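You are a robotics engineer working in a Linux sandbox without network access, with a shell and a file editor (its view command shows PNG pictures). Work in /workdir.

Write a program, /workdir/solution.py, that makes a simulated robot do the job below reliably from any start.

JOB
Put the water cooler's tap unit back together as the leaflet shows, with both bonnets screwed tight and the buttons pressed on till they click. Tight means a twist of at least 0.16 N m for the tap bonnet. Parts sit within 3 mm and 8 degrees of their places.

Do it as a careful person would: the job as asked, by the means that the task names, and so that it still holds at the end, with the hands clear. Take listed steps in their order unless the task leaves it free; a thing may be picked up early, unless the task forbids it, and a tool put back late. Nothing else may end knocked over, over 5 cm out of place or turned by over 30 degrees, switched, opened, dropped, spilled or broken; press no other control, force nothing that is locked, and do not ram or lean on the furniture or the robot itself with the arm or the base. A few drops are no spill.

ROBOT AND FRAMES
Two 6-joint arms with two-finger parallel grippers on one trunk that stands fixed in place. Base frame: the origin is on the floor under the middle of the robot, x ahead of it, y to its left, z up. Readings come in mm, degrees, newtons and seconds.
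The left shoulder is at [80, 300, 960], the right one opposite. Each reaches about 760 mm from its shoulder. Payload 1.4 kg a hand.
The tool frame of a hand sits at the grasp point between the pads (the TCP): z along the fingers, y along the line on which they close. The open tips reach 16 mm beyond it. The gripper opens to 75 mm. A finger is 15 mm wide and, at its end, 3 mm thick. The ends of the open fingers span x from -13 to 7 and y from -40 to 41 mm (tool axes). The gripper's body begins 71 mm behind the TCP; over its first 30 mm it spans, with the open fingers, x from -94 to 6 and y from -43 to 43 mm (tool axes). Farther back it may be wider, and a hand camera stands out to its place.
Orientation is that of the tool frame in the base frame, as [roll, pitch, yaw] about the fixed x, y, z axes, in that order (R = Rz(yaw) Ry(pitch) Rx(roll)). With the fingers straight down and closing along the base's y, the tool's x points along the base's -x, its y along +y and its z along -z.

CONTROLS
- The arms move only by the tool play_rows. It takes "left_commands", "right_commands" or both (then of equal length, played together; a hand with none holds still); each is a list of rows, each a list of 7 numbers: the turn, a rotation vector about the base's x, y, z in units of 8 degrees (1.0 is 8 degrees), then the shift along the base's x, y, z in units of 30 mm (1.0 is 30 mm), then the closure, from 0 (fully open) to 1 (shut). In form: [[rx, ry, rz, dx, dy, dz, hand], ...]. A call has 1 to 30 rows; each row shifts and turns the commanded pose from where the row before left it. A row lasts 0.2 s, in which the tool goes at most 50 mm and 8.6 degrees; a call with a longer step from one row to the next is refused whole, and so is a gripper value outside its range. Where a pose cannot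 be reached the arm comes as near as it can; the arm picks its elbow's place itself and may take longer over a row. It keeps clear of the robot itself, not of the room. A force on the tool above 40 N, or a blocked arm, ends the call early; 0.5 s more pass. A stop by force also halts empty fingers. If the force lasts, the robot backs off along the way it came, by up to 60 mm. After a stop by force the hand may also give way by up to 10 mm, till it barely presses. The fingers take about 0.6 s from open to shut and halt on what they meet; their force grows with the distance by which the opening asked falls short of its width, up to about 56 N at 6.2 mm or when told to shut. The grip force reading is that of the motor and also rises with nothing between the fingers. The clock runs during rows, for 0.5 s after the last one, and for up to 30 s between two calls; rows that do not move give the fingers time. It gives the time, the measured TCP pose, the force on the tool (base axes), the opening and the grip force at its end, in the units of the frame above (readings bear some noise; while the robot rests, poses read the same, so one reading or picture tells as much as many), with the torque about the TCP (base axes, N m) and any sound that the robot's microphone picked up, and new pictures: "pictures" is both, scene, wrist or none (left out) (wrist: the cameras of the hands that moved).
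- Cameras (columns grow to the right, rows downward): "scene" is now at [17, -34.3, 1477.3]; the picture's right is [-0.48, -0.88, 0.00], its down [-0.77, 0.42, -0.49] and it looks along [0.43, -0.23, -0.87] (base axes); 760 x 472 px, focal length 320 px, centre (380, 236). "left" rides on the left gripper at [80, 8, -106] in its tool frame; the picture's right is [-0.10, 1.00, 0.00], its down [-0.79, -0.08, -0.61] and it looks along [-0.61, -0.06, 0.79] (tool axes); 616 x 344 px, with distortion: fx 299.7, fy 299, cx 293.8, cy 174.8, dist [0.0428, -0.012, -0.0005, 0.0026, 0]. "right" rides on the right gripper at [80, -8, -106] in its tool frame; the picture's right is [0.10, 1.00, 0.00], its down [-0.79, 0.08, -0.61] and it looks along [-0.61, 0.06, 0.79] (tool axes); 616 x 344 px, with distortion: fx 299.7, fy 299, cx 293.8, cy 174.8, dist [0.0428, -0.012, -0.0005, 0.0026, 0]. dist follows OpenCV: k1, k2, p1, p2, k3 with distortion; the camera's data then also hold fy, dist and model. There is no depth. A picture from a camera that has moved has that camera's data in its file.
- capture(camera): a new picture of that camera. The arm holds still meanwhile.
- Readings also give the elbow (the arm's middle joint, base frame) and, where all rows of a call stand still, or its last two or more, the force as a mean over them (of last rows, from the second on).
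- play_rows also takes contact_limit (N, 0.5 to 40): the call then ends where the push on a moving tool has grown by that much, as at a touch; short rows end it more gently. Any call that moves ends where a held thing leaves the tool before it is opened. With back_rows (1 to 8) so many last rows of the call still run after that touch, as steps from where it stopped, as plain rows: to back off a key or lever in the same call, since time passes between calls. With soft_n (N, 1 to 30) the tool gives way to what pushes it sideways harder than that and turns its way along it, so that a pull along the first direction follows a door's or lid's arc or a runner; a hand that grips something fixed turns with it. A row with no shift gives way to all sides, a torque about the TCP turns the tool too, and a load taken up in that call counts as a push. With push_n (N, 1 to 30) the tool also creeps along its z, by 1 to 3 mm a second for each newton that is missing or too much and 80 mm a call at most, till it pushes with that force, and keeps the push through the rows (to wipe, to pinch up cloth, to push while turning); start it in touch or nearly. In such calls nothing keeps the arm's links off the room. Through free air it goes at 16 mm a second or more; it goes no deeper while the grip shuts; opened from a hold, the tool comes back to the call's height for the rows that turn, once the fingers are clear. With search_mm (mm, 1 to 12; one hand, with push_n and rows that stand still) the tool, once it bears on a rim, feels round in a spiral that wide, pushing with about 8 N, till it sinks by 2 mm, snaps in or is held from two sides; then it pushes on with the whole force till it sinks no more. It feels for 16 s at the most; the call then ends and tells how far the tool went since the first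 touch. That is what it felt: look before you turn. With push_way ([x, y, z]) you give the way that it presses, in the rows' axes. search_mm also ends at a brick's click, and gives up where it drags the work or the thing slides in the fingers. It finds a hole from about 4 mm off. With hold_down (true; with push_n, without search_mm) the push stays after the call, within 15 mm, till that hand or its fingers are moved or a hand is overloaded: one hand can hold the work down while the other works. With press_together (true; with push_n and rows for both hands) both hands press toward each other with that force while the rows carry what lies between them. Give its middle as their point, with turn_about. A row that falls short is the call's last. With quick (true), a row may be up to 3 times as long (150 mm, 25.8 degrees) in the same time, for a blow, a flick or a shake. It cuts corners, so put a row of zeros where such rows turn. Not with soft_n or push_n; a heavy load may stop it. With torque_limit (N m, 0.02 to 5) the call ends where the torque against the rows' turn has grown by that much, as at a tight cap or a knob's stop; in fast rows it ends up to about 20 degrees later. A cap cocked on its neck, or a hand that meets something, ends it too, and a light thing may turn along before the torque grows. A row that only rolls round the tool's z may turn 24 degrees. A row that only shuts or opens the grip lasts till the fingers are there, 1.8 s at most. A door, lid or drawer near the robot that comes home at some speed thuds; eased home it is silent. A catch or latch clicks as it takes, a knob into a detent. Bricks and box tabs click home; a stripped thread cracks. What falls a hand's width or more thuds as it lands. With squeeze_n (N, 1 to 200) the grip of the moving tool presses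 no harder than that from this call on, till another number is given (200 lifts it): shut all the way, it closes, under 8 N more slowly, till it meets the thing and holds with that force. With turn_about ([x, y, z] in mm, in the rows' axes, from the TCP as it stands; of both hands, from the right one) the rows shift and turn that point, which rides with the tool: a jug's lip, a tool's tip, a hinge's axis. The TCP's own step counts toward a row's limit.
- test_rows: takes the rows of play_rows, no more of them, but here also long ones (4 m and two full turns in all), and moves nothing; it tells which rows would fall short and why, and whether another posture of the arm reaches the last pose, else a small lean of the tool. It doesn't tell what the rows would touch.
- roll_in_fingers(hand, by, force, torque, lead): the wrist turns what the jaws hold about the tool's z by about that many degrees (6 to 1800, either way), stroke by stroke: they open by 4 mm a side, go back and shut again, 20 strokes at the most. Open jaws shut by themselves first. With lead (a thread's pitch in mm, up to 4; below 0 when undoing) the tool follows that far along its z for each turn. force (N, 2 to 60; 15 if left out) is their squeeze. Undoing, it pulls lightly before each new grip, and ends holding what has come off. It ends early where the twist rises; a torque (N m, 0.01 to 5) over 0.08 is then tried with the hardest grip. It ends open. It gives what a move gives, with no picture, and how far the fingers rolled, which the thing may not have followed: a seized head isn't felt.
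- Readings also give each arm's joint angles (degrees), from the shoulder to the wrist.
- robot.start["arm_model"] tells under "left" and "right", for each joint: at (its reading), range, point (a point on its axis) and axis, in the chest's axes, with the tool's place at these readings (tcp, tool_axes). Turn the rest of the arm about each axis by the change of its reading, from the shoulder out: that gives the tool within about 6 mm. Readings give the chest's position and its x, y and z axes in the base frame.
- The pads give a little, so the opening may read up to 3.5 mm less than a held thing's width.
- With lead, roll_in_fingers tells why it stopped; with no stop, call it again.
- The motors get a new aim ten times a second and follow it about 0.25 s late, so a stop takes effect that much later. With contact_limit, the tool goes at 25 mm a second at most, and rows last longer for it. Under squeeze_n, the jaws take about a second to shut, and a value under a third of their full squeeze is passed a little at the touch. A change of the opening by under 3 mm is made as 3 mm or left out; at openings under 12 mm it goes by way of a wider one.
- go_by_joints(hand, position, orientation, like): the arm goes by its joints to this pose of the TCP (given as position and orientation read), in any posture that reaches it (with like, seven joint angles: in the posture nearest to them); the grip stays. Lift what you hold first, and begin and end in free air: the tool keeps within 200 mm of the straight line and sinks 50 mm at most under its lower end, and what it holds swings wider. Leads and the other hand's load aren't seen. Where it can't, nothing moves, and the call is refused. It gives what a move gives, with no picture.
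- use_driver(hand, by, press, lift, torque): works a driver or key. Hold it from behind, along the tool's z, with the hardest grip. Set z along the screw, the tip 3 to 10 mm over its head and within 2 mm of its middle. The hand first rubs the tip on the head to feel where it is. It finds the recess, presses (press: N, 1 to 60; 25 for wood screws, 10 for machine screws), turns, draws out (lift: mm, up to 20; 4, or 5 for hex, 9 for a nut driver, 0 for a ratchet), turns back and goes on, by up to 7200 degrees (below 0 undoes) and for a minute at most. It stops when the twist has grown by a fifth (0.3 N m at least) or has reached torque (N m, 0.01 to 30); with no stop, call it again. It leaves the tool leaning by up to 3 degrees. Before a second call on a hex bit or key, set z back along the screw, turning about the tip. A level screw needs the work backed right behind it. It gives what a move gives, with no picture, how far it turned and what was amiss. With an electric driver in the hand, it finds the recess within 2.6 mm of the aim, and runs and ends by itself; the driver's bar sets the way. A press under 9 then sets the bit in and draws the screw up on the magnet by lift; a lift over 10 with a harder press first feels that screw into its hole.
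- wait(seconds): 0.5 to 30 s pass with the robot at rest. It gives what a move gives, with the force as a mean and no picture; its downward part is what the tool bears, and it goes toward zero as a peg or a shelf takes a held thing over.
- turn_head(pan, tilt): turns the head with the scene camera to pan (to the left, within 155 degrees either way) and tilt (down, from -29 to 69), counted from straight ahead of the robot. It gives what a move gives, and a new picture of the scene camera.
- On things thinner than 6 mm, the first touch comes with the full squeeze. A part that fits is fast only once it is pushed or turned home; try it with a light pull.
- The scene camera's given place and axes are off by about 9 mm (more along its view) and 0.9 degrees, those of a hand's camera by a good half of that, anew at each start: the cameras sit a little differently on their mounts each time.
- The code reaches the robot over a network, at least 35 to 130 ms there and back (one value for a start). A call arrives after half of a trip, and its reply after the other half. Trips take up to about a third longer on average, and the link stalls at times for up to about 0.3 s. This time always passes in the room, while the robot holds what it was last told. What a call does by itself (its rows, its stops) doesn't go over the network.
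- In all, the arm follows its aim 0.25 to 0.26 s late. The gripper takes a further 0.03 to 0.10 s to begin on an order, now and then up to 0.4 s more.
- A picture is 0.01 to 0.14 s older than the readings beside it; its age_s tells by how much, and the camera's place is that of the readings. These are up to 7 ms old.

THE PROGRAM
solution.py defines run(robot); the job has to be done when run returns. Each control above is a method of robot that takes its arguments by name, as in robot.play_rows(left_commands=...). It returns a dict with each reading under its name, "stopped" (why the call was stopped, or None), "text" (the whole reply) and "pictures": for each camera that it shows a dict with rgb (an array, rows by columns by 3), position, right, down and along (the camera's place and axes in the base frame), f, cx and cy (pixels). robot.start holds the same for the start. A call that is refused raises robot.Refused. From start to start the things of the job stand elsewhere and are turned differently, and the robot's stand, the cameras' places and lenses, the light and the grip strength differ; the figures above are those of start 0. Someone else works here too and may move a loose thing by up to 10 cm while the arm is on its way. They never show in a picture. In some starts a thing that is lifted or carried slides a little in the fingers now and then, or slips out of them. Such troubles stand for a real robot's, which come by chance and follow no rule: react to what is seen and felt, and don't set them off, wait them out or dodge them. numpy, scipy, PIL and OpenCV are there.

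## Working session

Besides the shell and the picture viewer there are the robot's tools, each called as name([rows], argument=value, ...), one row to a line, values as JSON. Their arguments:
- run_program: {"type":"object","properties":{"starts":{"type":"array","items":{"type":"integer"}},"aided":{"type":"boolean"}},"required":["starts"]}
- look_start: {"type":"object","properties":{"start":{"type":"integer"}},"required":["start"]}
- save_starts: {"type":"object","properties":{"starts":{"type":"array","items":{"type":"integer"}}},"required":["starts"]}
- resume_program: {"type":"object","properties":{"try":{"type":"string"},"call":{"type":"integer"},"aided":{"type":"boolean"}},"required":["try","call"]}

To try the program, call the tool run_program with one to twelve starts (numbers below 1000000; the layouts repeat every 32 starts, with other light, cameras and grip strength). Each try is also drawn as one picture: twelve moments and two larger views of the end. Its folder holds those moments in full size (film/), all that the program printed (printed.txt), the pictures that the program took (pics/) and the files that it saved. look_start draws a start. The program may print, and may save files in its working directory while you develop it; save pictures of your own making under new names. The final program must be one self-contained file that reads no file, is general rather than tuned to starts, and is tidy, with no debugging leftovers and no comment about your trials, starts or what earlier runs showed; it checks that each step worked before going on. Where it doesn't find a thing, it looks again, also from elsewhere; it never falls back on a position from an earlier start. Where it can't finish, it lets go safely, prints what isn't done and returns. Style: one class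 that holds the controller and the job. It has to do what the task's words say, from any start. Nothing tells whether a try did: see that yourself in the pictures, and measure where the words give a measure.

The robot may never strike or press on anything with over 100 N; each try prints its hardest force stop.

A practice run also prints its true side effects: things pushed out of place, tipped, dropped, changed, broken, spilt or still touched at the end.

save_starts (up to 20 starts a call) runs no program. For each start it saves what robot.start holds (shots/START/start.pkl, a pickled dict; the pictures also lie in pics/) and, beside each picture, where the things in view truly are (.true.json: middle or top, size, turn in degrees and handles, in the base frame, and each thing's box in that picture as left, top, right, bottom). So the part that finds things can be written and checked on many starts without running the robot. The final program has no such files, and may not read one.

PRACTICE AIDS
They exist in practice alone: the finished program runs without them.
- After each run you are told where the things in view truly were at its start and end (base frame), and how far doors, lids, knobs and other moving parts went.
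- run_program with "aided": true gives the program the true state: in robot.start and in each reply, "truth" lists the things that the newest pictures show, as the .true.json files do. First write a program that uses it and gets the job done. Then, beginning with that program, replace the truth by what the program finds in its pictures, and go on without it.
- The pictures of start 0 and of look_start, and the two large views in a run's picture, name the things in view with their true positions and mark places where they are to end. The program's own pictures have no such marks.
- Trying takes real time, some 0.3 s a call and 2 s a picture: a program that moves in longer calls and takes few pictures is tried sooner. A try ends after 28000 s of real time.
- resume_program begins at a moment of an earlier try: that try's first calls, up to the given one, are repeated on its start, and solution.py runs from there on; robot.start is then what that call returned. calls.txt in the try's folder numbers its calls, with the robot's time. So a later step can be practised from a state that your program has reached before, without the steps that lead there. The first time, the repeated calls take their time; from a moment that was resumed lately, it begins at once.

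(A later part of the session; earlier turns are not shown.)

```bash
cd /workdir && cat src/d_move.py src/e_find.py
```

```text
    # ------------------------------------------------------------ room to move

    def obstacles(self, hand, without=()):
        """All that this hand's arm must not touch. A loose plunger tips easily and gets more room."""
        boxes = [bounds(self.where(self.mat), TABLE_TOP), bounds(np.eye(4), HEAD_POST), PLATE_ROOM]
        for thing in self.things:
            if thing.known and thing.parent is not hand and not any(thing is other for other in without):
                frame, margin = self.where(thing), 4 * (thing.name == 'plunger' and thing.parent is self.mat)
                boxes += [bounds(frame, piece.corners, margin) for piece in thing.model.walls]
        other = self.other(hand)
        for centre, radius in zip(arm_balls(self.links(other)), ARM_BALLS[:, 4]):
            boxes.append(bounds(shift(*centre), lathe((radius, -radius), (radius, radius), sides=4)))
        return np.array(boxes)

    def other(self, hand):
        return self.hands[hand is self.hands[0]]

    def hand_points(self, opening, load=None, grasp=None):
        """Surface of the hand and its load in the tool's frame, each point with the room it needs."""
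        tip, rest, palm = self.skins['hand']
        finger = np.vstack([tip, rest]) + [0, opening / 2, 0, 0]
        points = [finger, finger * [1, -1, 1, 1], palm]
        if load is not None:
            surface = carry(self.local(load) if grasp is None else grasp, self.skins[load.kind])
            points.append(np.pad(surface, ((0, 0), (0, 1))))
        return np.vstack(points)

    def clearance(self, hand, joints, points, obstacles, enough=40.0):
        """Least room round the arm and the hand's points.

        The wrist must also stay ahead of the shoulder, a load over the table, and the hand off the robot's
        plate by the readings too, since the robot goes by those.
        """
        frames = self.links(hand, joints)
        ahead = (frames[4] - frames[0])[:3, 3] @ frames[0, :3, 0]
        arm = min((distances(obstacles, arm_balls(frames)[3:]) - ARM_BALLS[3:, 4]).min(), ahead - 50)
        if hand.held:
            arm = min(arm, max(frames[-1, 0, 3] - self.local(self.mat)[0, 3] - TABLE_EDGE - 18, 8))
        if frames[-1, 0, 3] < 330:
            read = forward(hand.shoulder, joints - self.joint_error(hand))[-1]
            arm = min(arm, distances(PLATE_ROOM[None], carry(read, points[:, :3])).min() + 2)
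        middle = (points[:, :3].min(0) + points[:, :3].max(0)) / 2
        size = np.linalg.norm(points[:, :3] - middle, axis=1).max()
        near = distances(obstacles, carry(frames[-1], [middle]))[:, 0] < size + enough
        if arm < 0 or not near.any():
            return min(arm, enough)
        return min(arm, enough, (distances(obstacles[near], carry(frames[-1], points[:, :3])) - points[:, 3]).min())

    def reach(self, hand, frame):
        """True joint angles for a tool pose, or None."""
        joints = backward(self.base(hand), frame)
        return joints if self.spare(hand, joints, frame) > 0 else None

    def spare(self, hand, joints, frame):
        """Degrees left to a joint's limit, or to where a straight elbow makes the readings useless."""
        left = slack(joints - self.joint_error(hand))
        if left > 0:
            unshifted = backward(hand.shoulder, frame)
            straighter, other = sorted((unshifted[2], joints[2]))
            left = min(left, slack(unshifted) + 2 * DEG, 15 * DEG + 1.3 * straighter - other)
        return left / DEG

    def way_is_free(self, hand, start, goal, points, obstacles, margins, wanted):
        """Walks a straight line of joint angles in strides that the clearance allows.

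        The room needed grows from the margins at the two ends to what is wanted.
        """
        sweep = max(np.abs(goal - start) @ [750, 750, 500, 320, 250, 130], 1)
        share = 0
        while share < 1:
            need = min(min(margins + 0.004 * wanted * sweep * np.array([share, 1 - share])), wanted)
            room = self.clearance(hand, start + share * (goal - start), points, obstacles, 70)
            if room < need:
                return False
            share += max(1.5 * (room - need), 12) / sweep
        return True

    def find_way(self, hand, goal, wanted):
        """Corners of a way from the present joint angles to the goal that leaves the room wanted, or None."""
        start, obstacles = self.true_joints(hand), self.obstacles(hand)
        points, random = self.hand_points(hand.opening, hand.held), self.random
        ends = [self.clearance(hand, joints, points, obstacles) - 3 for joints in (start, goal)]
        if self.way_is_free(hand, start, goal, points, obstacles, ends, wanted):
            return [goal]
        trees = [[([start], ends[0])], [([goal], ends[1])]]
        for attempt in range(900):
            mine, theirs = trees[attempt % 2], trees[1 - attempt % 2]
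            path, margin = mine[random.integers(len(mine)) if attempt > 24 else 0]
            if attempt % 6 > 3:
                via = path[-1] + random.uniform(0, 0.7) * (theirs[0][0][0] - path[-1])
                via += random.normal([0, -14, -8, 0, 0, 0], [12, 14, 14, 20, 12, 15]) * DEG * random.uniform(0.3, 1.6)
            else:
                step = random.normal([-50, 0, 55], [45, 35, 55]) if attempt % 6 < 2 else random.normal([-10, 0, 15], [20, 70, 25])
                via = backward(self.base(hand), shift(*step * random.uniform(0.5, 1.6)) @ self.links(hand, path[-1])[-1])
            if (slack(via - self.joint_error(hand)) < DEG or self.clearance(hand, via, points, obstacles) < wanted + 3
                    or not self.way_is_free(hand, path[-1], via, points, obstacles, (margin, wanted), wanted)):
                continue
            mine.append((path + [via], wanted))
            for rest, last in sorted(theirs, key=lambda node: len(node[0]) + np.linalg.norm(node[0][-1] - via))[:4]:
                if self.way_is_free(hand, via, rest[-1], points, obstacles, (wanted, last), wanted):
                    way = path + [via] + rest[::-1]
                    return (way[::-1] if attempt % 2 else way)[1:]
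        return None

    # ------------------------------------------------------------ moving

    def set_up_motion(self, start):
        def padded(points, room):
            return np.pad(points, ((0, 0), (0, 1)), constant_values=room)

        tip, *rest = FINGERS[0].pieces
        self.skins = {kind: skin(model.walls, 10 if model.radius > 50 else 6) for kind, model in SHAPES.items()}
        self.skins['hand'] = padded(skin([tip], 4), 0), padded(skin(rest, 10), 1), padded(skin(PALM.pieces + STALK.pieces, 12), 2)
        for hand in self.hands:
            hand.command, hand.closure = self.tool_reading(hand, start), 0.0
            hand.sag, hand.friction = np.zeros(6), FRICTION.copy()
        self.reply, self.sounds, self.random = start, '', np.random.default_rng(1)

    def take_reply(self, reply):
        self.reply = reply
        self.sounds += str(reply.get('heard', ''))
        for hand in self.hands:
            self.note_posture(hand, self.tool_reading(hand, reply), reply[hand.name + '_opening'])
        return reply

    def play(self, hand, aims, **options):
        """Sends joint aims as rows, in the hundredths of a degree and tenths of a mm that the robot counts.

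        Returns whether all of them ran, and raises where a held part is lost on the way.
        """
        steps, last = [], backward(hand.shoulder, hand.command)
        for aim in aims:
            count = int(np.nan_to_num(np.abs(aim - last) @ ARM_SWEEP) / 100) + 1
            steps += list(np.linspace(np.where(np.isnan(last), aim, last), aim, count + 1)[1:])
            last = aim
        rows = []
        for aim in steps:
            frame = forward(hand.shoulder, aim)[-1]
            spin, step = rotation_vector(frame @ inverse(hand.command)) / DEG, (frame - hand.command)[:3, 3]
            count = int(max(np.linalg.norm(spin) / 8, np.linalg.norm(step) / 45)) + 1
            spin, step = (spin / count).round(2), (step / count).round(1)
            rows += [[*map(float, spin / 8), *map(float, step / 30), hand.closure]] * count
            hand.command = pose(turn(count * spin * DEG) @ hand.command, hand.command[:3, 3] + count * step)
        done = True
        while rows and done:
            reply = self.take_reply(self.robot.play_rows(**{hand.name + '_commands': rows[:30]}, **options))
            done = not (reply['stopped'] or 'commanded pose is now' in reply['text'] or 'out of reach' in reply['text'])
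            rows, hand.command = rows[30:], hand.command if done else self.tool_reading(hand, reply)
        if hand.held:
            self.insist(self.grips(hand, hand.move.grasp.width), f'the {hand.held.name} slipped out')
        return done

    def pinches(self, hand):
        return hand.opening > 1 and self.reply[hand.name + '_finger_force'] > 3

    def grips(self, hand, width):
        return self.pinches(hand) and width - 4.5 < hand.opening < width + 2

    def follow(self, hand, path, learn=True, lead=0, **options):
        """Runs along true joint angles, leading each joint by its friction, its play and the force wanted.

        What a joint then lags tells of its sag after a long move, and after a short one of its friction too.
        """
        path = np.array([self.true_joints(hand), *path])
        steps = np.diff(path, axis=0)
        way = np.tanh(steps / (0.03 * DEG)) * (np.ptp(path, axis=0) > 0.1 * DEG)
        aims = path[1:] - self.joint_error(hand) + hand.sag + way * hand.friction + lead
        aims = (aims + way * BACKLASH + np.abs(way) * hand.lash).clip(JOINT_LOW - 2 * DEG, JOINT_HIGH + 2 * DEG)
        done, last = self.play(hand, aims, **options), steps[-3:].sum(0)
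        if done:
            hand.lash = np.where(np.abs(last) > 0.8 * DEG, -np.sign(last) * BACKLASH, hand.lash)
        if done and learn:
            lag = aims[-1] - hand.joints - hand.sag - way[-1] * hand.friction
            far = min(np.ptp(path, axis=0).max() / (25 * DEG), 1)
            lag = lag.clip(-(0.5 + far) * DEG, (0.5 + far) * DEG) * (np.abs(way[-1]) > 0.9)
            hand.sag += (0.3 + 0.4 * far) * lag
            hand.friction = (hand.friction + 0.17 * (1 - far) * lag * way[-1]).clip(0.4 * FRICTION, 1.7 * FRICTION)
        return done

    def travel(self, hand, frame, rooms=ROOMS):
        """Goes to a tool pose by a free way. Returns whether it got there."""
        goal = self.reach(hand, frame)
        return goal is not None and self.go(hand, goal, rooms)

    def go(self, hand, joints, rooms=ROOMS):
        """Takes the widest way that it finds, and a narrow one more slowly."""
        for room in rooms:
            way = self.find_way(hand, joints, room)
            if way:
                break
        else:
            return False
        path, last = [], self.true_joints(hand)
        for corner in way:
            count = int(np.abs(corner - last) @ ARM_SWEEP / (room * (2 if hand.held else 3.2))) + 2
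            shares = np.linspace(0, 1, count + 1)[1:, None]
            path += list(last + (0.3 * (1 - np.cos(np.pi * shares)) + 0.4 * shares) * (corner - last))
            last = corner
        return self.follow(hand, path)

    def line(self, hand, goal, start=None, about=(0, 0, 0), stride=6.0):
        """Joint angles along a straight line of a point on the tool."""
        start = self.where(hand) if start is None else start
        first, last = carry(start, about), carry(goal, about)
        spin = rotation_vector(goal @ inverse(start))
        count = int(max(np.linalg.norm(last - first), 90 * np.linalg.norm(spin)) / stride) + 1
        return [backward(self.base(hand), pose(turn(share * spin) @ start, first + share * (last - first))
                         @ shift(*-np.array(about))) for share in np.linspace(0, 1, count + 1)[1:]]

    def glide(self, hand, goal, about=(0, 0, 0), stride=6.0, **options):
        path = self.line(hand, goal, about=about, stride=stride)
        return not np.isnan(path).any() and self.follow(hand, path, **options)

    def miss(self, hand, goal, about):
        here = self.where(hand)
        return np.r_[rotation_vector(goal @ inverse(here)), carry(goal, about) - carry(here, about)]

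    def nudge(self, hand, goal, about, allowed, **options):
        """Small move with as few joints as will do, since each joint that slips adds its own error."""
        joints, scale = self.true_joints(hand), np.array(allowed) * [DEG, DEG, DEG, 1, 1, 1]
        frames = self.links(hand, joints)
        rates = joint_twists(frames, carry(frames[-1], about)) / scale[:, None]
        wanted, options_by_cost = self.miss(hand, goal, about) / scale, []
        for pattern in range(1, 64):
            used = pattern >> np.arange(6) & 1 > 0
            step = np.zeros(6)
            step[used] = np.linalg.lstsq(rates[:, used], wanted, rcond=1e-4)[0]
            scatter = used * np.where(np.abs(step) < 0.25 * DEG, 0.17, 0.12) * DEG
            cost = ((rates @ step - wanted) ** 2).sum() + ((rates * scatter) ** 2).sum() + ((step / (4 * DEG)) ** 2).sum()
            options_by_cost.append((slack(hand.joints + step) < min(slack(hand.joints), -DEG), cost, pattern, step))
        step = min(options_by_cost)[-1]
        count = int(np.linalg.norm(wanted[3:] * scale[3:]) / 5) + 1
        return self.follow(hand, joints + np.linspace(0, 1, count + 1)[1:, None] * step, **options)

    def settle(self, hand, goal, about=(0, 0, 0), allowed=(1, 1, 1.5, 0.7, 0.7, 1), tries=8, **options):
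        """Nudges till the tool's turn (degrees) and a point's place miss by no more than allowed.

        Gives up where something holds the hand back.
        """
        scale, gaps = np.array(allowed) * [DEG, DEG, DEG, 1, 1, 1], []
        for attempt in range(tries + 1):
            miss = self.miss(hand, goal, about)
            if np.abs(miss / scale).max() < 1 + 0.06 * attempt:
                return True
            gaps.append(miss[3:])
            held_back = attempt > 1 and np.dot(gaps[-3:], unit(gaps[-3])).min() > max(4, 0.6 * np.linalg.norm(gaps[-3]))
            if attempt == tries or held_back or not self.nudge(hand, goal, about, allowed, **options):
                return False

    def set_opening(self, hand, opening, **options):
        hand.closure = float(np.clip(1 - opening / 75, 0, 1))
        rows = [[0.0] * 6 + [hand.closure]] * 2
        return self.take_reply(self.robot.play_rows(**{hand.name + '_commands': rows}, **options))

    def look(self, camera):
        return self.open_view(camera.name, self.robot.capture(camera=camera.name)['pictures'][camera.name])

    def press(self, hand, force, point, **options):
        """Pushes down at a point of the tool by bending the soft joints."""
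        joints = self.true_joints(hand)
        ramp = np.linspace(0.2, 1, 6)[:, None] * self.bend(hand, joints, force, point)
        return self.follow(hand, [joints] * len(ramp), learn=False, lead=ramp, **options)

    def bend(self, hand, joints, force, point):
        frames = self.links(hand, joints)
        return -force * joint_twists(frames, carry(frames[-1], point))[5] / STIFFNESS

    def let_up(self, hand):
        self.follow(hand, [self.true_joints(hand)] * 2, learn=False)

    @staticmethod
    def insist(condition, trouble):
        if not condition:
            raise RuntimeError(trouble)

    def park(self, hand):
        joints = np.array([40 * hand.side, 3, 88, 72, 0, 0]) * DEG
        if np.abs(hand.joints - joints).max() > 5 * DEG:
            self.insist(self.go(hand, joints + self.joint_error(hand)), f'the {hand.name} hand did not get out of the way')

    # ------------------------------------------------------------ finding things

    def find_mat(self, view):
        """Places the mat where its outline holds the most teal. Returns whether its edges fit there."""
        x, y = np.mgrid[0:1000:4, -800:800:4]
        pixels = self.pixels(view, np.dstack([x, y, np.full(x.shape, TABLE)])).reshape(*x.shape, 2)
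        red, green, blue = np.moveaxis(sample(np.log(view.rgb.astype(np.float32) + 5), pixels), -1, 0)
        teal = (green - red > 0.2) & (np.abs(blue - green) < 0.6 * (green - red))
        size = np.ptp(MAT.corners, axis=0)[1::-1] / 4
        score = cv2.blur(teal.astype(np.float32), tuple(size.round().astype(int)), borderType=cv2.BORDER_CONSTANT)
        best = np.unravel_index(score.argmax(), x.shape)
        frame = shift(x[best] - MAT.middle[0], y[best], TABLE)
        self.put(self.mat, None, frame, (0, 0, 0.05), (12, 12, 0))
        self.put(self.unit, self.mat, frame, (0, 0, 0.1), (0.4, 0.4, 0))
        return score.max() > 0.3 and self.fit([view], [self.unit, self.mat], 0.6, 4) >= 0.6

    def chart(self, view, floor=0):
        """Keeps a picture for searching: its camera's place over the mat, and what it shows at a floor's height."""
        mat, cells = self.where(self.mat), CHART + floor * Z
        view.back, view.lens, view.floor = inverse(self.where(view.camera)) @ mat, self.lens(view), floor
        pixels = self.pixels(view, carry(mat, cells)).reshape(*CHART.shape[:2], 2)
        free = in_picture(view.lens, pixels[1::3, 1::3], 3)
        free[free] = ~self.covered(view, carry(mat, cells[1::3, 1::3][free]))
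        free = cv2.resize(cv2.erode(free.astype(np.uint8), None), CHART.shape[1::-1], interpolation=cv2.INTER_NEAREST) > 0
        red, green, blue = cv2.split(np.log(cv2.GaussianBlur(view.rgb.astype(np.float32), (0, 0), 0.7) + 5))
        view.colours = cv2.merge([(red + green + blue) / 3, red - green, blue - (red + green) / 2])
        view.chart = sample(view.colours, pixels)
        on_mat = free & (np.abs(CHART - MAT.middle) < np.ptp(MAT.corners, axis=0) / 2 + 20 * Z).all(2)
        if on_mat.sum() > 300:
            view.camera.teal = np.median(view.chart[on_mat], axis=0)
        view.colours, view.chart = view.colours - view.camera.teal, view.chart - view.camera.teal
        sight = inverse(view.back)[:3, 3] - cells
        view.weight = free * unit(sight)[..., 2] ** 4 * 1e5 / (sight ** 2).sum(2)
        return view

    @staticmethod
    def colour_misfit(colours, part):
        *colour, spread = COLOURS[part.name]
        return (((colours - np.float32(colour)) / np.float32([0.5, spread, spread])) ** 2).sum(-1)

    def candidates(self, views, part, rest, allowed):
        """Poses at which the part's footprint has its colour and stands out from what is round it."""
        weight = sum(view.weight for view in views)
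        chart = (sum(view.chart * view.weight[..., None] for view in views) / (weight[..., None] + 1e-9)).astype(np.float32)
        half, lying = int(part.model.radius / CELL) + 6, abs(rest[2, 2]) < 0.9
        yaws = np.arange(0, 180, 6 if part.model.radius > 50 else 20 if lying else 180) * DEG
        scores, seen = [], (weight > 0).astype(np.float32)
        for yaw in yaws:
            footprint = np.zeros((2 * half + 1,) * 2, np.float32)
            corners = carry(turn(Z * yaw) @ rest, part.model.corners)[:, 1::-1] / CELL + half
            cv2.fillConvexPoly(footprint, cv2.convexHull(corners.round().astype(np.int32)), 1)
            kernels = cv2.erode(footprint, None), cv2.dilate(footprint, None, iterations=5) - cv2.dilate(footprint, None)
            inside, around = (cv2.filter2D(chart, -1, k) / (cv2.filter2D(seen, -1, k)[..., None] + 1) for k in kernels)
            contrast = np.linalg.norm((inside - around) * np.float32([0.6, 1, 1]), axis=2)
            scores.append(np.sqrt(contrast) / (1 + self.colour_misfit(inside, part) / 8))
        score, best = np.max(scores, axis=0) * allowed * seen, np.argmax(scores, axis=0)
        peaks = np.argwhere((score == cv2.dilate(score, None, iterations=5)) & (score > 0))
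        peaks = peaks[np.argsort(-score[tuple(peaks.T)])[:12]]
        return [shift(*CHART[i, k, :2]) @ turn(Z * (yaws[best[i, k]] + flip)) @ rest
                for i, k in peaks for flip in (0, np.pi)[:1 + lying]]

    def verify(self, views, part, frame, stages=((2.0, 3, 2), (0.7, 3, 1))):
        """Slides a pose to where the part's edges fit all pictures best. Gives its merit and that pose.

        Each stage has a stride, a number of strides to either side and a blur. A plain sighting has a merit over 1.
        """
        model = part.model
        inner = np.vstack([0.55 * piece.corners + 0.45 * piece.middle for piece in model.pieces])
        turns = (-1, -0.5, 0, 0.5, 1) if abs(frame[2, 2]) < 0.9 or model.radius > 50 else (0,)
        for stride, count, blur in stages:
            middle, span = carry(frame, model.middle), range(-count, count + 1)
            steps = np.array(list(product(turns, span, span))) * [3 / model.radius, 1, 1] * stride
            merits, total, misfit, reach = np.zeros(len(steps)), 0.15, 0, int(stride * count / CELL)
            cells = tuple(slice(max(index - reach, 0), index + reach + 1) for index in chart_cell(middle))
            for view in sorted(views, key=lambda view: -view.weight[cells].max())[:5]:
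                weight, placed = np.sqrt(view.weight[cells].max()), view.back @ frame
                if not weight:
                    break
                marks = outline(model, view.lens, placed, max(2, model.radius / 10))
                marks = subset(marks, ~hidden(model.walls, inverse(placed)[:3, 3], marks.points, -0.25))
                pixels, ahead = (project(view.lens, carry(placed, marks.points + k * marks.way)) for k in (0, 0.1))
                bins = np.round(azimuth((ahead - pixels).T) * 8 / np.pi + 4).astype(int) % 8
                rates = pixel_rates(view.lens, shift(*-middle) @ inverse(view.back), carry(frame, marks.points) - middle)
                spots = (pixels + 0.5 + (rates[..., 2:5] @ steps.T).transpose(2, 0, 1)).astype(int).clip(0, view.lens.size - 1)
                merits += weight * self.blurred_maps(view, blur)[bins, spots[..., 1], spots[..., 0]].mean(1, float)
                colour = np.median(sample(view.colours, project(view.lens, carry(placed, inner))), axis=0)
                misfit += weight * min(self.colour_misfit(colour, part), 12 if len(views) > 1 else 30)
                total += weight
            yaw, dx, dy = steps[merits.argmax()]
            frame = shift(*middle + [dx, dy, 0]) @ turn(Z * yaw) @ shift(*-middle) @ frame
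        return merits.max() / (total + misfit / 8) / (0.035 if model.radius > 50 else 0.06), frame

    def search_area(self, floor):
        """Cells of the chart where a lost part may lie: on the free table, or on a higher floor in the drip tray."""
        coarse = CHART[::2, ::2].reshape(-1, 3)
        if floor:
            allowed = (np.abs(carry(inverse(self.local(self.unit)), coarse))[:, :2] < (40, 90)).all(1)
        else:
            taken = np.array([bounds(inverse(self.where(self.mat)) @ self.where(thing), piece.corners)
                              for thing in self.things if thing.known for piece in thing.model.pieces])
            allowed = (coarse[:, 0] > TABLE_EDGE) & np.all([distances(box[None], coarse)[0] > 5 for box in taken], axis=0)
        return allowed.reshape(CHART[::2, ::2].shape[:2]).repeat(2, 0).repeat(2, 1)

    def locate(self, views, part, rests):
        """Looks for a part in charted pictures. Gives the two likeliest poses, each after its merit."""
        part.known, floor = False, views[0].floor
        allowed = self.search_area(floor)
        found = [self.verify(views, part, frame) for rest in rests for frame in self.candidates(views, part, rest, allowed)]
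        if max((merit for merit, _ in found), default=0) < 1.6 and part.model.radius < 30:
            tiles = CHART[8::17, 8::17][cv2.dilate(allowed.astype(np.uint8), None, iterations=8)[8::17, 8::17] > 0]
            likely = [carry(frame, part.model.middle) for _, frame in sorted(found, key=lambda match: -match[0])[:6]]
            for rest in rests if floor else rests[:1]:
                lying = abs(rest[2, 2]) < 0.9
                for (x, y, _), yaw in product(likely if lying and not floor else tiles, range(0, 360, 30 if lying else 360)):
                    rough = self.verify(views, part, shift(x, y) @ turn(Z * yaw * DEG) @ rest, ((2.5, 7, 2),))[1]
                    found.append(self.verify(views, part, rough, ((0.8, 3, 1),)))
        best = []
        for merit, frame in sorted(found, key=lambda match: -match[0]):
            middle = carry(frame, part.model.middle)
            cell, misses = chart_cell(middle), sum(np.linalg.norm(middle - miss) < 12 for miss in part.misses)
            if allowed[cell] and merit > 0.45 and misses < 3 and len(best) < 2:
                best.append((merit, self.where(self.mat) @ frame))
                cv2.circle(allowed.view(np.uint8), (int(cell[1]), int(cell[0])), 15, 0, -1)
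        return best

    def lay(self, part, frame, turns, shifts):
        """Believes that a part lies on the table at this pose."""
        middle = carry(inverse(self.where(self.mat)) @ frame, part.model.middle)
        self.put(part, self.mat, frame, (0, 0, turns), (shifts, shifts, 0.3), middle)

    def confirm(self, view, part, frame, rests):
        """Tries a part's ways of lying round a likely place on a fresh picture. Returns whether one fits."""
        spot, options = carry(frame, part.model.middle) * [1, 1, 0] + TABLE * Z, [frame]
        for rest in rests:
            yaws = range(0, 360, 30) if abs(rest[2, 2]) < 0.9 else (0,)
            options += [shift(*spot) @ turn(Z * yaw * DEG) @ rest for yaw in yaws if part.model.radius < 50]
        supports = []
        for option in options:
            self.lay(part, option, 10, 5)
            supports.append(self.fit([view], [part], np.inf))
        self.lay(part, options[np.argmax(supports)], 10, 5)
        if part.kind == 'grille' or view.floor:
            self.loosen(part, (6, 6, 0), (0, 0, 4 if part.kind == 'grille' else 2))
        need = self.least_support(part) + 0.12
        fits = self.fit([view], [part], need, 3) >= need
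        others = [self.middle(other) for other in self.parts if other.known and other.parent is self.mat and other is not part]
        part.known = (fits and self.verify([view], part, self.local(part), ((0.7, 1, 1),))[0] > 0.9
                      and all(np.linalg.norm(self.middle(part) - other) > 8 for other in others))
        return part.known

    def bottom(self, part):
        """Height of a part's lowest point over the table."""
        return carry(self.where(part), part.model.corners)[:, 2].min() - TABLE

    def middle(self, thing):
        return carry(self.where(thing), thing.model.middle)
```

```bash
cd /workdir && cat src/c_see.py; cat dev/flip.py dev/stripes.py
```

```text
class TapUnitJob:
    """Controller and job. One Kalman filter holds the arms' errors and every thing's pose."""

    # ------------------------------------------------------------ what is known

    def set_up_beliefs(self, start):
        self.state, self.doubt, self.things = np.zeros(0), np.zeros((0, 0)), []
        self.head = self.add_thing('head', None, None, np.eye(4), [0] * 7)
        self.eye = self.add_thing('scene', None, self.head, np.eye(4), [0.8 * DEG] * 3 + [7, 7, 10, 0.006])
        self.add_thing('plate', MOUNT_PLATE, None, np.eye(4), [0] * 7)
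        self.mat = self.add_thing('mat', MAT, None, shift(390, 0, TABLE), [0] * 7)
        self.unit = self.add_thing('unit', UNIT, self.mat, np.eye(4), [0] * 7)
        for frame, corners in SURROUNDINGS:
            self.things.append(SimpleNamespace(name='room', model=shape([corners]), parent=self.mat, frame=frame,
                                               known=True, states=self.head.states, arm=False))
        self.parts = [self.add_thing(name, SHAPES[name.split()[-1]], self.mat, np.eye(4), [0] * 7) for name in PARTS]
        for part in self.parts:
            part.kind, part.known, part.doubted = part.name.split()[-1], False, False
            part.home, part.drags, part.misses = None, 0, []
        self.hands = [self.add_hand(name, side, start) for name, side in zip(HANDS, (1, -1))]

    def add_states(self, spreads):
        first, count = len(self.state), len(spreads)
        self.state = np.r_[self.state, np.zeros(count)]
        self.doubt = np.pad(self.doubt, (0, count))
        self.doubt[first:, first:] = np.diag(np.square(spreads))
        return np.arange(first, first + count)

    def add_thing(self, name, model, parent, frame, spreads):
        """Its states: turn and shift in the parent's axes, and the error of its size or lens."""
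        thing = SimpleNamespace(name=name, model=model, parent=parent, frame=frame, known=model is not None,
                                states=self.add_states(spreads), arm=False)
        self.things.append(thing)
        return thing

    def add_hand(self, name, side, start):
        """Its states: each joint's fixed error, its drift with the posture, and the shoulder's shift."""
        hand = SimpleNamespace(name=name, side=side, shoulder=np.array([60, 300 * side, 960.0]), arm=True, held=None,
                               states=self.add_states([*JOINT_ERROR, *DRIFT, 2, 2, 2]))
        frames, link = forward(hand.shoulder, TRUED_POSTURE), np.eye(15)
        link[12:, :6] = -joint_twists(frames, frames[-1, :3, 3])[3:]
        own = np.ix_(hand.states, hand.states)
        self.doubt[own] = link @ self.doubt[own] @ link.T
        reading = self.tool_reading(hand, start)
        hand.joints, hand.opening, hand.lash = backward(hand.shoulder, reading), start[name + '_opening'], 0
        mount = inverse(reading) @ camera_pose(start['pictures'][name])
        hand.mount = mount
        hand.camera = self.add_thing(name, None, hand, mount, [0.5 * DEG] * 3 + [4, 4, 5.5, 0.004])
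        hand.fingers = [self.add_thing('finger', model, hand, np.eye(4), [0, 0, 0, 0, 0.15, 0, 0])
                        for model in FINGERS]
        for model in (PALM, STALK):
            self.add_thing('body', model, hand, np.eye(4), [0] * 7)
        self.note_posture(hand, reading, hand.opening)
        return hand

    @staticmethod
    def tool_reading(hand, reply):
        axes = Rotation.from_euler('xyz', reply[hand.name + '_orientation'], degrees=True).as_matrix()
        return pose(axes, reply[hand.name + '_position'])

    def note_posture(self, hand, reading, opening):
        joints = backward(hand.shoulder, reading)
        if np.isnan(joints).any():
            joints = hand.joints
        moved = np.abs(joints - hand.joints)
        keep = np.exp(-np.linalg.norm(moved) / (60 * DEG) - 0.04 * np.minimum(moved / (0.3 * DEG), 1))
        drift = hand.states[6:12]
        self.state[drift] *= keep
        self.doubt[drift] *= keep[:, None]
        self.doubt[:, drift] *= keep
        self.doubt[drift, drift] += (1 - keep ** 2) * DRIFT ** 2
        frames = forward(hand.shoulder, joints)
        hand.lash = (hand.lash + hand.joints - joints).clip(-BACKLASH, BACKLASH)
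        hand.joints, hand.opening = joints, opening
        hand.flex = -FLEX * joint_twists(frames, carry(frames[-1], HAND_MASS_CENTRE))[5]
        for finger, side in zip(hand.fingers, (1, -1)):
            finger.frame = shift(y=side * opening / 2)

    def joint_error(self, hand):
        return self.state[hand.states[:6]] + self.state[hand.states[6:12]] + hand.flex + hand.lash

    def true_joints(self, hand):
        return hand.joints + self.joint_error(hand)

    def base(self, hand):
        return hand.shoulder + self.state[hand.states[12:]]

    def links(self, hand, joints=None):
        return forward(self.base(hand), self.true_joints(hand) if joints is None else joints)

    def where(self, thing):
        if thing is None:
            return np.eye(4)
        if thing.arm:
            return self.links(thing)[-1]
        return self.where(thing.parent) @ self.local(thing)

    def local(self, thing):
        change = self.state[thing.states]
        return pose(turn(change[:3]) @ thing.frame, thing.frame[:3, 3] + change[3:6])

    def twists(self, thing):
        """How a thing's true pose changes with the states."""
        if thing is None:
            return np.zeros((6, len(self.state)))
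        if thing.arm:
            out = self.twists(None)
            out[:, thing.states[:12]] = np.tile(joint_twists(self.links(thing), 0), 2)
            out[3:, thing.states[12:]] = np.eye(3)
            return out
        out, axes = self.twists(thing.parent), self.where(thing.parent)[:3, :3]
        out[:3, thing.states[:3]] = out[3:, thing.states[3:6]] = axes
        out[3:, thing.states[:3]] = skew(self.where(thing)[:3, 3]) @ axes
        return out

    def put(self, thing, parent, frame, turns, shifts, about=None):
        """Believe afresh that a thing is at this world pose and rides with this parent."""
        thing.parent, thing.frame, thing.known = parent, inverse(self.where(parent)) @ frame, True
        self.state[thing.states] = self.doubt[thing.states] = self.doubt[:, thing.states] = 0
        self.loosen(thing, turns, shifts, about)

    def loosen(self, thing, turns, shifts, about=None):
        """Adds doubt: turns in degrees about a point, and shifts, both in the parent's frame. A round part has no spin."""
        spread = np.eye(6)
        if about is not None:
            spread[3:, :3] = skew(about - self.local(thing)[:3, 3])
        spread = spread * np.r_[np.ones(3) * turns * DEG, np.ones(3) * shifts]
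        if thing.model.radius < 50:
            axis = self.local(thing)[:3, 2]
            spread[:3] -= np.outer(axis, axis @ spread[:3])
        self.doubt[np.ix_(thing.states[:6], thing.states[:6])] += spread @ spread.T

    # ------------------------------------------------------------ fitting models to pictures

    def open_view(self, name, picture):
        if name == 'scene':
            camera, self.head.frame = self.eye, camera_pose(picture)
        else:
            hand = self.hands[HANDS.index(name)]
            camera = hand.camera
            self.note_posture(hand, camera_pose(picture) @ inverse(hand.mount), hand.opening)
        return SimpleNamespace(camera=camera, rgb=picture['rgb'], given=lens_of(picture),
                               image=edge_image(picture['rgb']), maps={})

    def lens(self, view):
        zoom = 1 + self.state[view.camera.states[6]]
        return SimpleNamespace(**{**vars(view.given), 'focal': view.given.focal * zoom})

    def pixels(self, view, points):
        local = carry(inverse(self.where(view.camera)), np.reshape(points, (-1, 3)))
        return np.where(local[:, 2:] > 15, project(self.lens(view), local), -100)

    def covered(self, view, points, owner=None):
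        """Which world points lie behind a known thing or an arm."""
        eye, out = self.where(view.camera)[:3, 3], np.zeros(len(points), bool)
        for thing in self.things:
            if thing.known and not (thing.model is STALK and thing.parent is view.camera.parent):
                back = inverse(self.where(thing))
                margin = -0.25 if thing is owner else 0.8
                out[~out] = hidden(thing.model.walls, carry(back, eye), carry(back, points[~out]), margin)
        for hand in self.hands:
            if view.camera is not hand.camera:
                rays, centres = (eye - points)[:, None], arm_balls(self.links(hand))
                along = (((centres - points[:, None]) * rays).sum(2) / (rays ** 2).sum(2)).clip(0, 1)
                miss = np.linalg.norm(points[:, None] + along[..., None] * rays - centres, axis=2)
                out |= (miss < ARM_BALLS[:, 4]).any(1)
        return out

    def trace(self, view, thing):
        """Edge points of a thing that the picture should show."""
        frame, lens = self.where(thing), self.lens(view)
        placed = inverse(self.where(view.camera)) @ frame
        marks = outline(thing.model, lens, placed, 2.5 if thing.model.radius < 80 else 4.0)
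        points = carry(frame, marks.points)
        marks = subset(marks, in_picture(lens, self.pixels(view, points), 4) & (points[:, 2] > TABLE - 3))
        return subset(marks, ~self.covered(view, carry(frame, marks.points), thing))

    def linearise(self, traces):
        """Pixels and normals of traced edges, and how they move: pixels = rates @ gains @ states."""
        pixels, normals, rates, gains = [], [], [], []
        for number, (view, thing, marks) in enumerate(traces):
            frame, lens = self.where(thing), self.lens(view)
            swell = (marks.points - thing.model.middle) @ frame[:3, :3].T / thing.model.radius
            points = carry(frame, marks.points) + swell * self.state[thing.states[6]]
            here, moves = self.pixels(view, points), pixel_rates(lens, self.where(view.camera), points)
            normal = unit(self.pixels(view, points + 0.1 * marks.way @ frame[:3, :3].T) - here)[:, ::-1] * [1, -1]
            rate = np.zeros((len(points), 2, 8 * len(traces)))
            rate[:, :, 8 * number:8 * number + 8] = np.dstack([moves, moves[..., 3:] @ swell[..., None], here - lens.centre])
            gain = np.vstack([self.twists(thing) - self.twists(view.camera), np.zeros((2, len(self.state)))])
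            gain[6, thing.states[6]] = gain[7, view.camera.states[6]] = 1
            for pile, item in zip((pixels, normals, rates, gains), (here, normal, rate, gain)):
                pile.append(item)
        return [np.concatenate(pile) for pile in (pixels, normals, rates, gains)]

    def trace_all(self, views, group):
        """The traces of all things in all pictures, and for each point the number of its trace."""
        traces = [(view, thing, self.trace(view, thing)) for view, thing in product(views, group)]
        traces = [trace for trace in traces if len(trace[2].points)]
        return traces, np.repeat(np.arange(len(traces)), [len(marks.points) for _, _, marks in traces])

    def blurred_maps(self, view, blur):
        if not view.maps:
            view.maps[0] = np.array(edge_maps(view.image), np.float16)
        if blur not in view.maps:
            view.maps[blur] = np.array([(cv2.GaussianBlur(m, (0, 0), blur) - cv2.blur(m, (8 * blur + 1,) * 2))
                                        * np.sqrt(blur) for m in view.maps[0].astype(np.float32)], np.float16)
        return view.maps[blur]

    def search(self, views, group, random):
        """Anneal random guesses over all that the doubt allows; gives the best change of state."""
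        traces, owners = self.trace_all(views, group)
        if len(owners) < 12:
            return 0
        pixels, normals, rates, gains = self.linearise(traces)
        some = np.linspace(0, len(pixels) - 1, min(len(pixels), 220)).astype(int)
        pixels, rates, owners = pixels[some], rates[some], owners[some]
        bins = np.round(np.arctan2(normals[some, 1], normals[some, 0]) * 8 / np.pi).astype(int) % 8
        values, vectors = np.linalg.eigh(self.doubt)
        root = vectors * np.sqrt(values.clip(0))
        moves, sizes, ways = np.linalg.svd(rates.reshape(2 * len(pixels), -1) @ gains @ root, full_matrices=False)
        count = min(int((sizes > 0.8 * np.sqrt(len(pixels))).sum()), 8)
        if not count:
            return 0
        moves, spread = (moves * sizes)[:, :count].T.astype(np.float32), sizes[:count] / np.sqrt(len(pixels))
        guesses = 1.2 * random.standard_normal((int(np.clip(60 * np.prod(spread.clip(1.5) / 1.5), 400, 8000)), count))
        for blur in (4, 4, 4, 2, 2, 2, 1, 1, 1)[0 if spread[0] > 6 else 4:]:
            spots = (pixels + 0.5 + (guesses @ moves).reshape(len(guesses), -1, 2)).astype(int)
            merit = 0
            for number, (view, _, _) in enumerate(traces):
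                column, row = spots[:, owners == number].clip(0, view.given.size - 1).T
                merit += self.blurred_maps(view, blur)[bins[owners == number, None], row, column].sum(0, float) / len(pixels)
            best = guesses[np.argsort(0.002 * (guesses ** 2).sum(1) - merit)[:15 * blur]]
            step = np.minimum(0.6 * blur / spread, 0.6)
            guesses = np.vstack([best, np.repeat(best, 20, 0) + step * random.standard_normal((20 * len(best), count))])
        return root @ ways[:count].T @ best[0]

    def refine(self, views, group, prior, reaches):
        """Pulls the state onto the nearest edges. Gives the share of them found and the doubt removed."""
        traces, owners = self.trace_all(views, group)
        if len(owners) < 12:
            return SimpleNamespace(support=-1, state=prior)
        for reach in reaches:
            pixels, normals, rates, gains = self.linearise(traces)
            offsets, strength = np.hstack([find_edges(view.image, pixels[owners == number], normals[owners == number], reach)
                                           for number, (view, _, _) in enumerate(traces)])
            rates, spread = np.einsum('na,nak->nk', normals, rates), self.doubt @ gains.T
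            wanted, left = offsets + rates @ gains @ (self.state - prior), offsets
            trust = strength ** 4 / (strength ** 4 + 2.5 ** 4) / 0.5 ** 2 / (1 + np.bincount(owners) / 30)[owners]
            for scale in (reach / 2, reach / 3, reach / 3):
                weighted = rates.T * trust / (1 + (left / scale) ** 2) ** 2
                gain = spread @ np.linalg.inv(np.eye(len(gains)) + weighted @ rates @ gains @ spread)
                self.state = prior + gain @ weighted @ wanted
                left = wanted - rates @ gains @ (self.state - prior)
        return SimpleNamespace(support=np.mean((np.abs(left) < 0.8) & (strength > 1.6)), state=self.state,
                               learnt=gain @ weighted @ rates @ spread.T, details=(traces, owners, pixels, normals, offsets, left, strength))

    def fit(self, views, group, need=0.55, tries=1):
        """Matches things to pictures and learns from them if the share of edges found reaches need.

        Returns that share, or -1 where the pictures can't show them.
        """
        sizes = [thing.states[6] for thing in group]
        self.state[sizes] = self.doubt[sizes] = self.doubt[:, sizes] = 0
        self.doubt[sizes, sizes] = 0.25 ** 2
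        prior, matches = self.state, []
        for attempt in range(tries):
            start = best.state if attempt % 3 else prior
            self.state = start
            self.state = start + self.search(views, group, np.random.default_rng(attempt))
            matches.append(self.refine(views, group, prior, (6, 5, 4, 3, 3, 2, 1.6)[0 if attempt % 2 else 4:]))
            best = max(matches, key=lambda match: match.support)
            if best.support > 0.82:
                break
        self.state = prior
        if best.support > 0:
            self.report_fit(views, group, *best.details, best.support)
        if best.support >= need:
            self.state = best.state
            self.doubt -= (best.learnt + best.learnt.T) / 2
        return best.support

    def report_fit(self, *details):
        pass
import sys,re; sys.path.insert(0,'/workdir/dev')
from lib import *
exec(job_source())
np.set_printoptions(precision=2)
def flipped(j,p): return j.where(p)@shift(z=46)@turn(Y*np.pi)
for run in sorted(glob.glob('/workdir/runs/04[0-4]*')):
    run=os.path.basename(run); T=open(f'/workdir/runs/{run}/dev.txt').read().split('\n'); out=[]
    for i,l in enumerate(T):
        if re.search(r'> take',l) and 'PLAN bonnet' in T[i-1]:
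            row=[]
            for m in T[i+1:i+14]:
                if '> ' in m or 'TROUB' in m: break
                g=re.match(r'\s*#(\d+)',m)
                if not g: continue
                j,v,d=replay(run,int(g[1])); p=[q for q in j.parts if q.kind=='bonnet']
                h=v.camera.parent; p=min(p,key=lambda q:np.linalg.norm(j.middle(q)-j.where(h)[:3,3])+1e3*(not q.known))
                j.recheck([v],j.unit,[j.mat]); st,db,fr=j.state.copy(),j.doubt.copy(),p.frame; sup=[]
                for F in (j.where(p),flipped(j,p)):
                    j.state,j.doubt=st.copy(),db.copy()
                    if p.parent.arm: j.put(p,p.parent,F,(1,3,1),(1.5,.3,1.5),PAD)
                    else: j.lay(p,F,3,1.5)
                    sup.append(j.fit([v],[p],np.inf,2))
                row.append('%2.0f/%2.0f'%(100*sup[0],100*sup[1]))
            out.append(' '.join(row))
    if out: print(run[:3]+run[9:],' | '.join(out[:4]),flush=True)
import sys,re; sys.path.insert(0,'/workdir/dev')
from lib import *
exec(job_source())
np.set_printoptions(precision=2)
def stripes(j,v,F):
    spots=carry(F,np.linspace(0,1,25)[:,None]*[0,0,12]+[0,0,4])
    if j.covered(v,spots+6.5*unit(j.where(v.camera)[:3,3]-spots)).any() or not in_picture(j.lens(v),j.pixels(v,spots),4).all(): return np.nan
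    g=sample(np.log(v.rgb.astype(np.float32).mean(2)+10),j.pixels(v,spots)[None])[0]
    return np.std(g-np.polyval(np.polyfit(np.arange(25),g,2),np.arange(25)))
for run in sorted(glob.glob('/workdir/runs/04[0-4]*'))+sorted(glob.glob('/workdir/runs/03[4-8]*'))[:8]:
    run=os.path.basename(run); T=open(f'/workdir/runs/{run}/dev.txt').read(); out={}
    for kind in('plunger','spring'):
        for m in re.finditer(r'> leave_seated[^\n]*\n\s*#(\d+)[^\n]*\n\s*INSTALLED %s (-?1)'%kind,T):
            for n in (int(m[1])-1,int(m[1])):
                j,v,d=replay(run,n); j.recheck([v],j.unit,[j.mat]); F=j.where(j.unit)@seat('spring',int(m[2]))
                out.setdefault(kind,[]).append(stripes(j,v,F))
    if out: print(run[:3]+run[9:],{k:np.array(x) for k,x in out.items()}.values(),flush=True)
```

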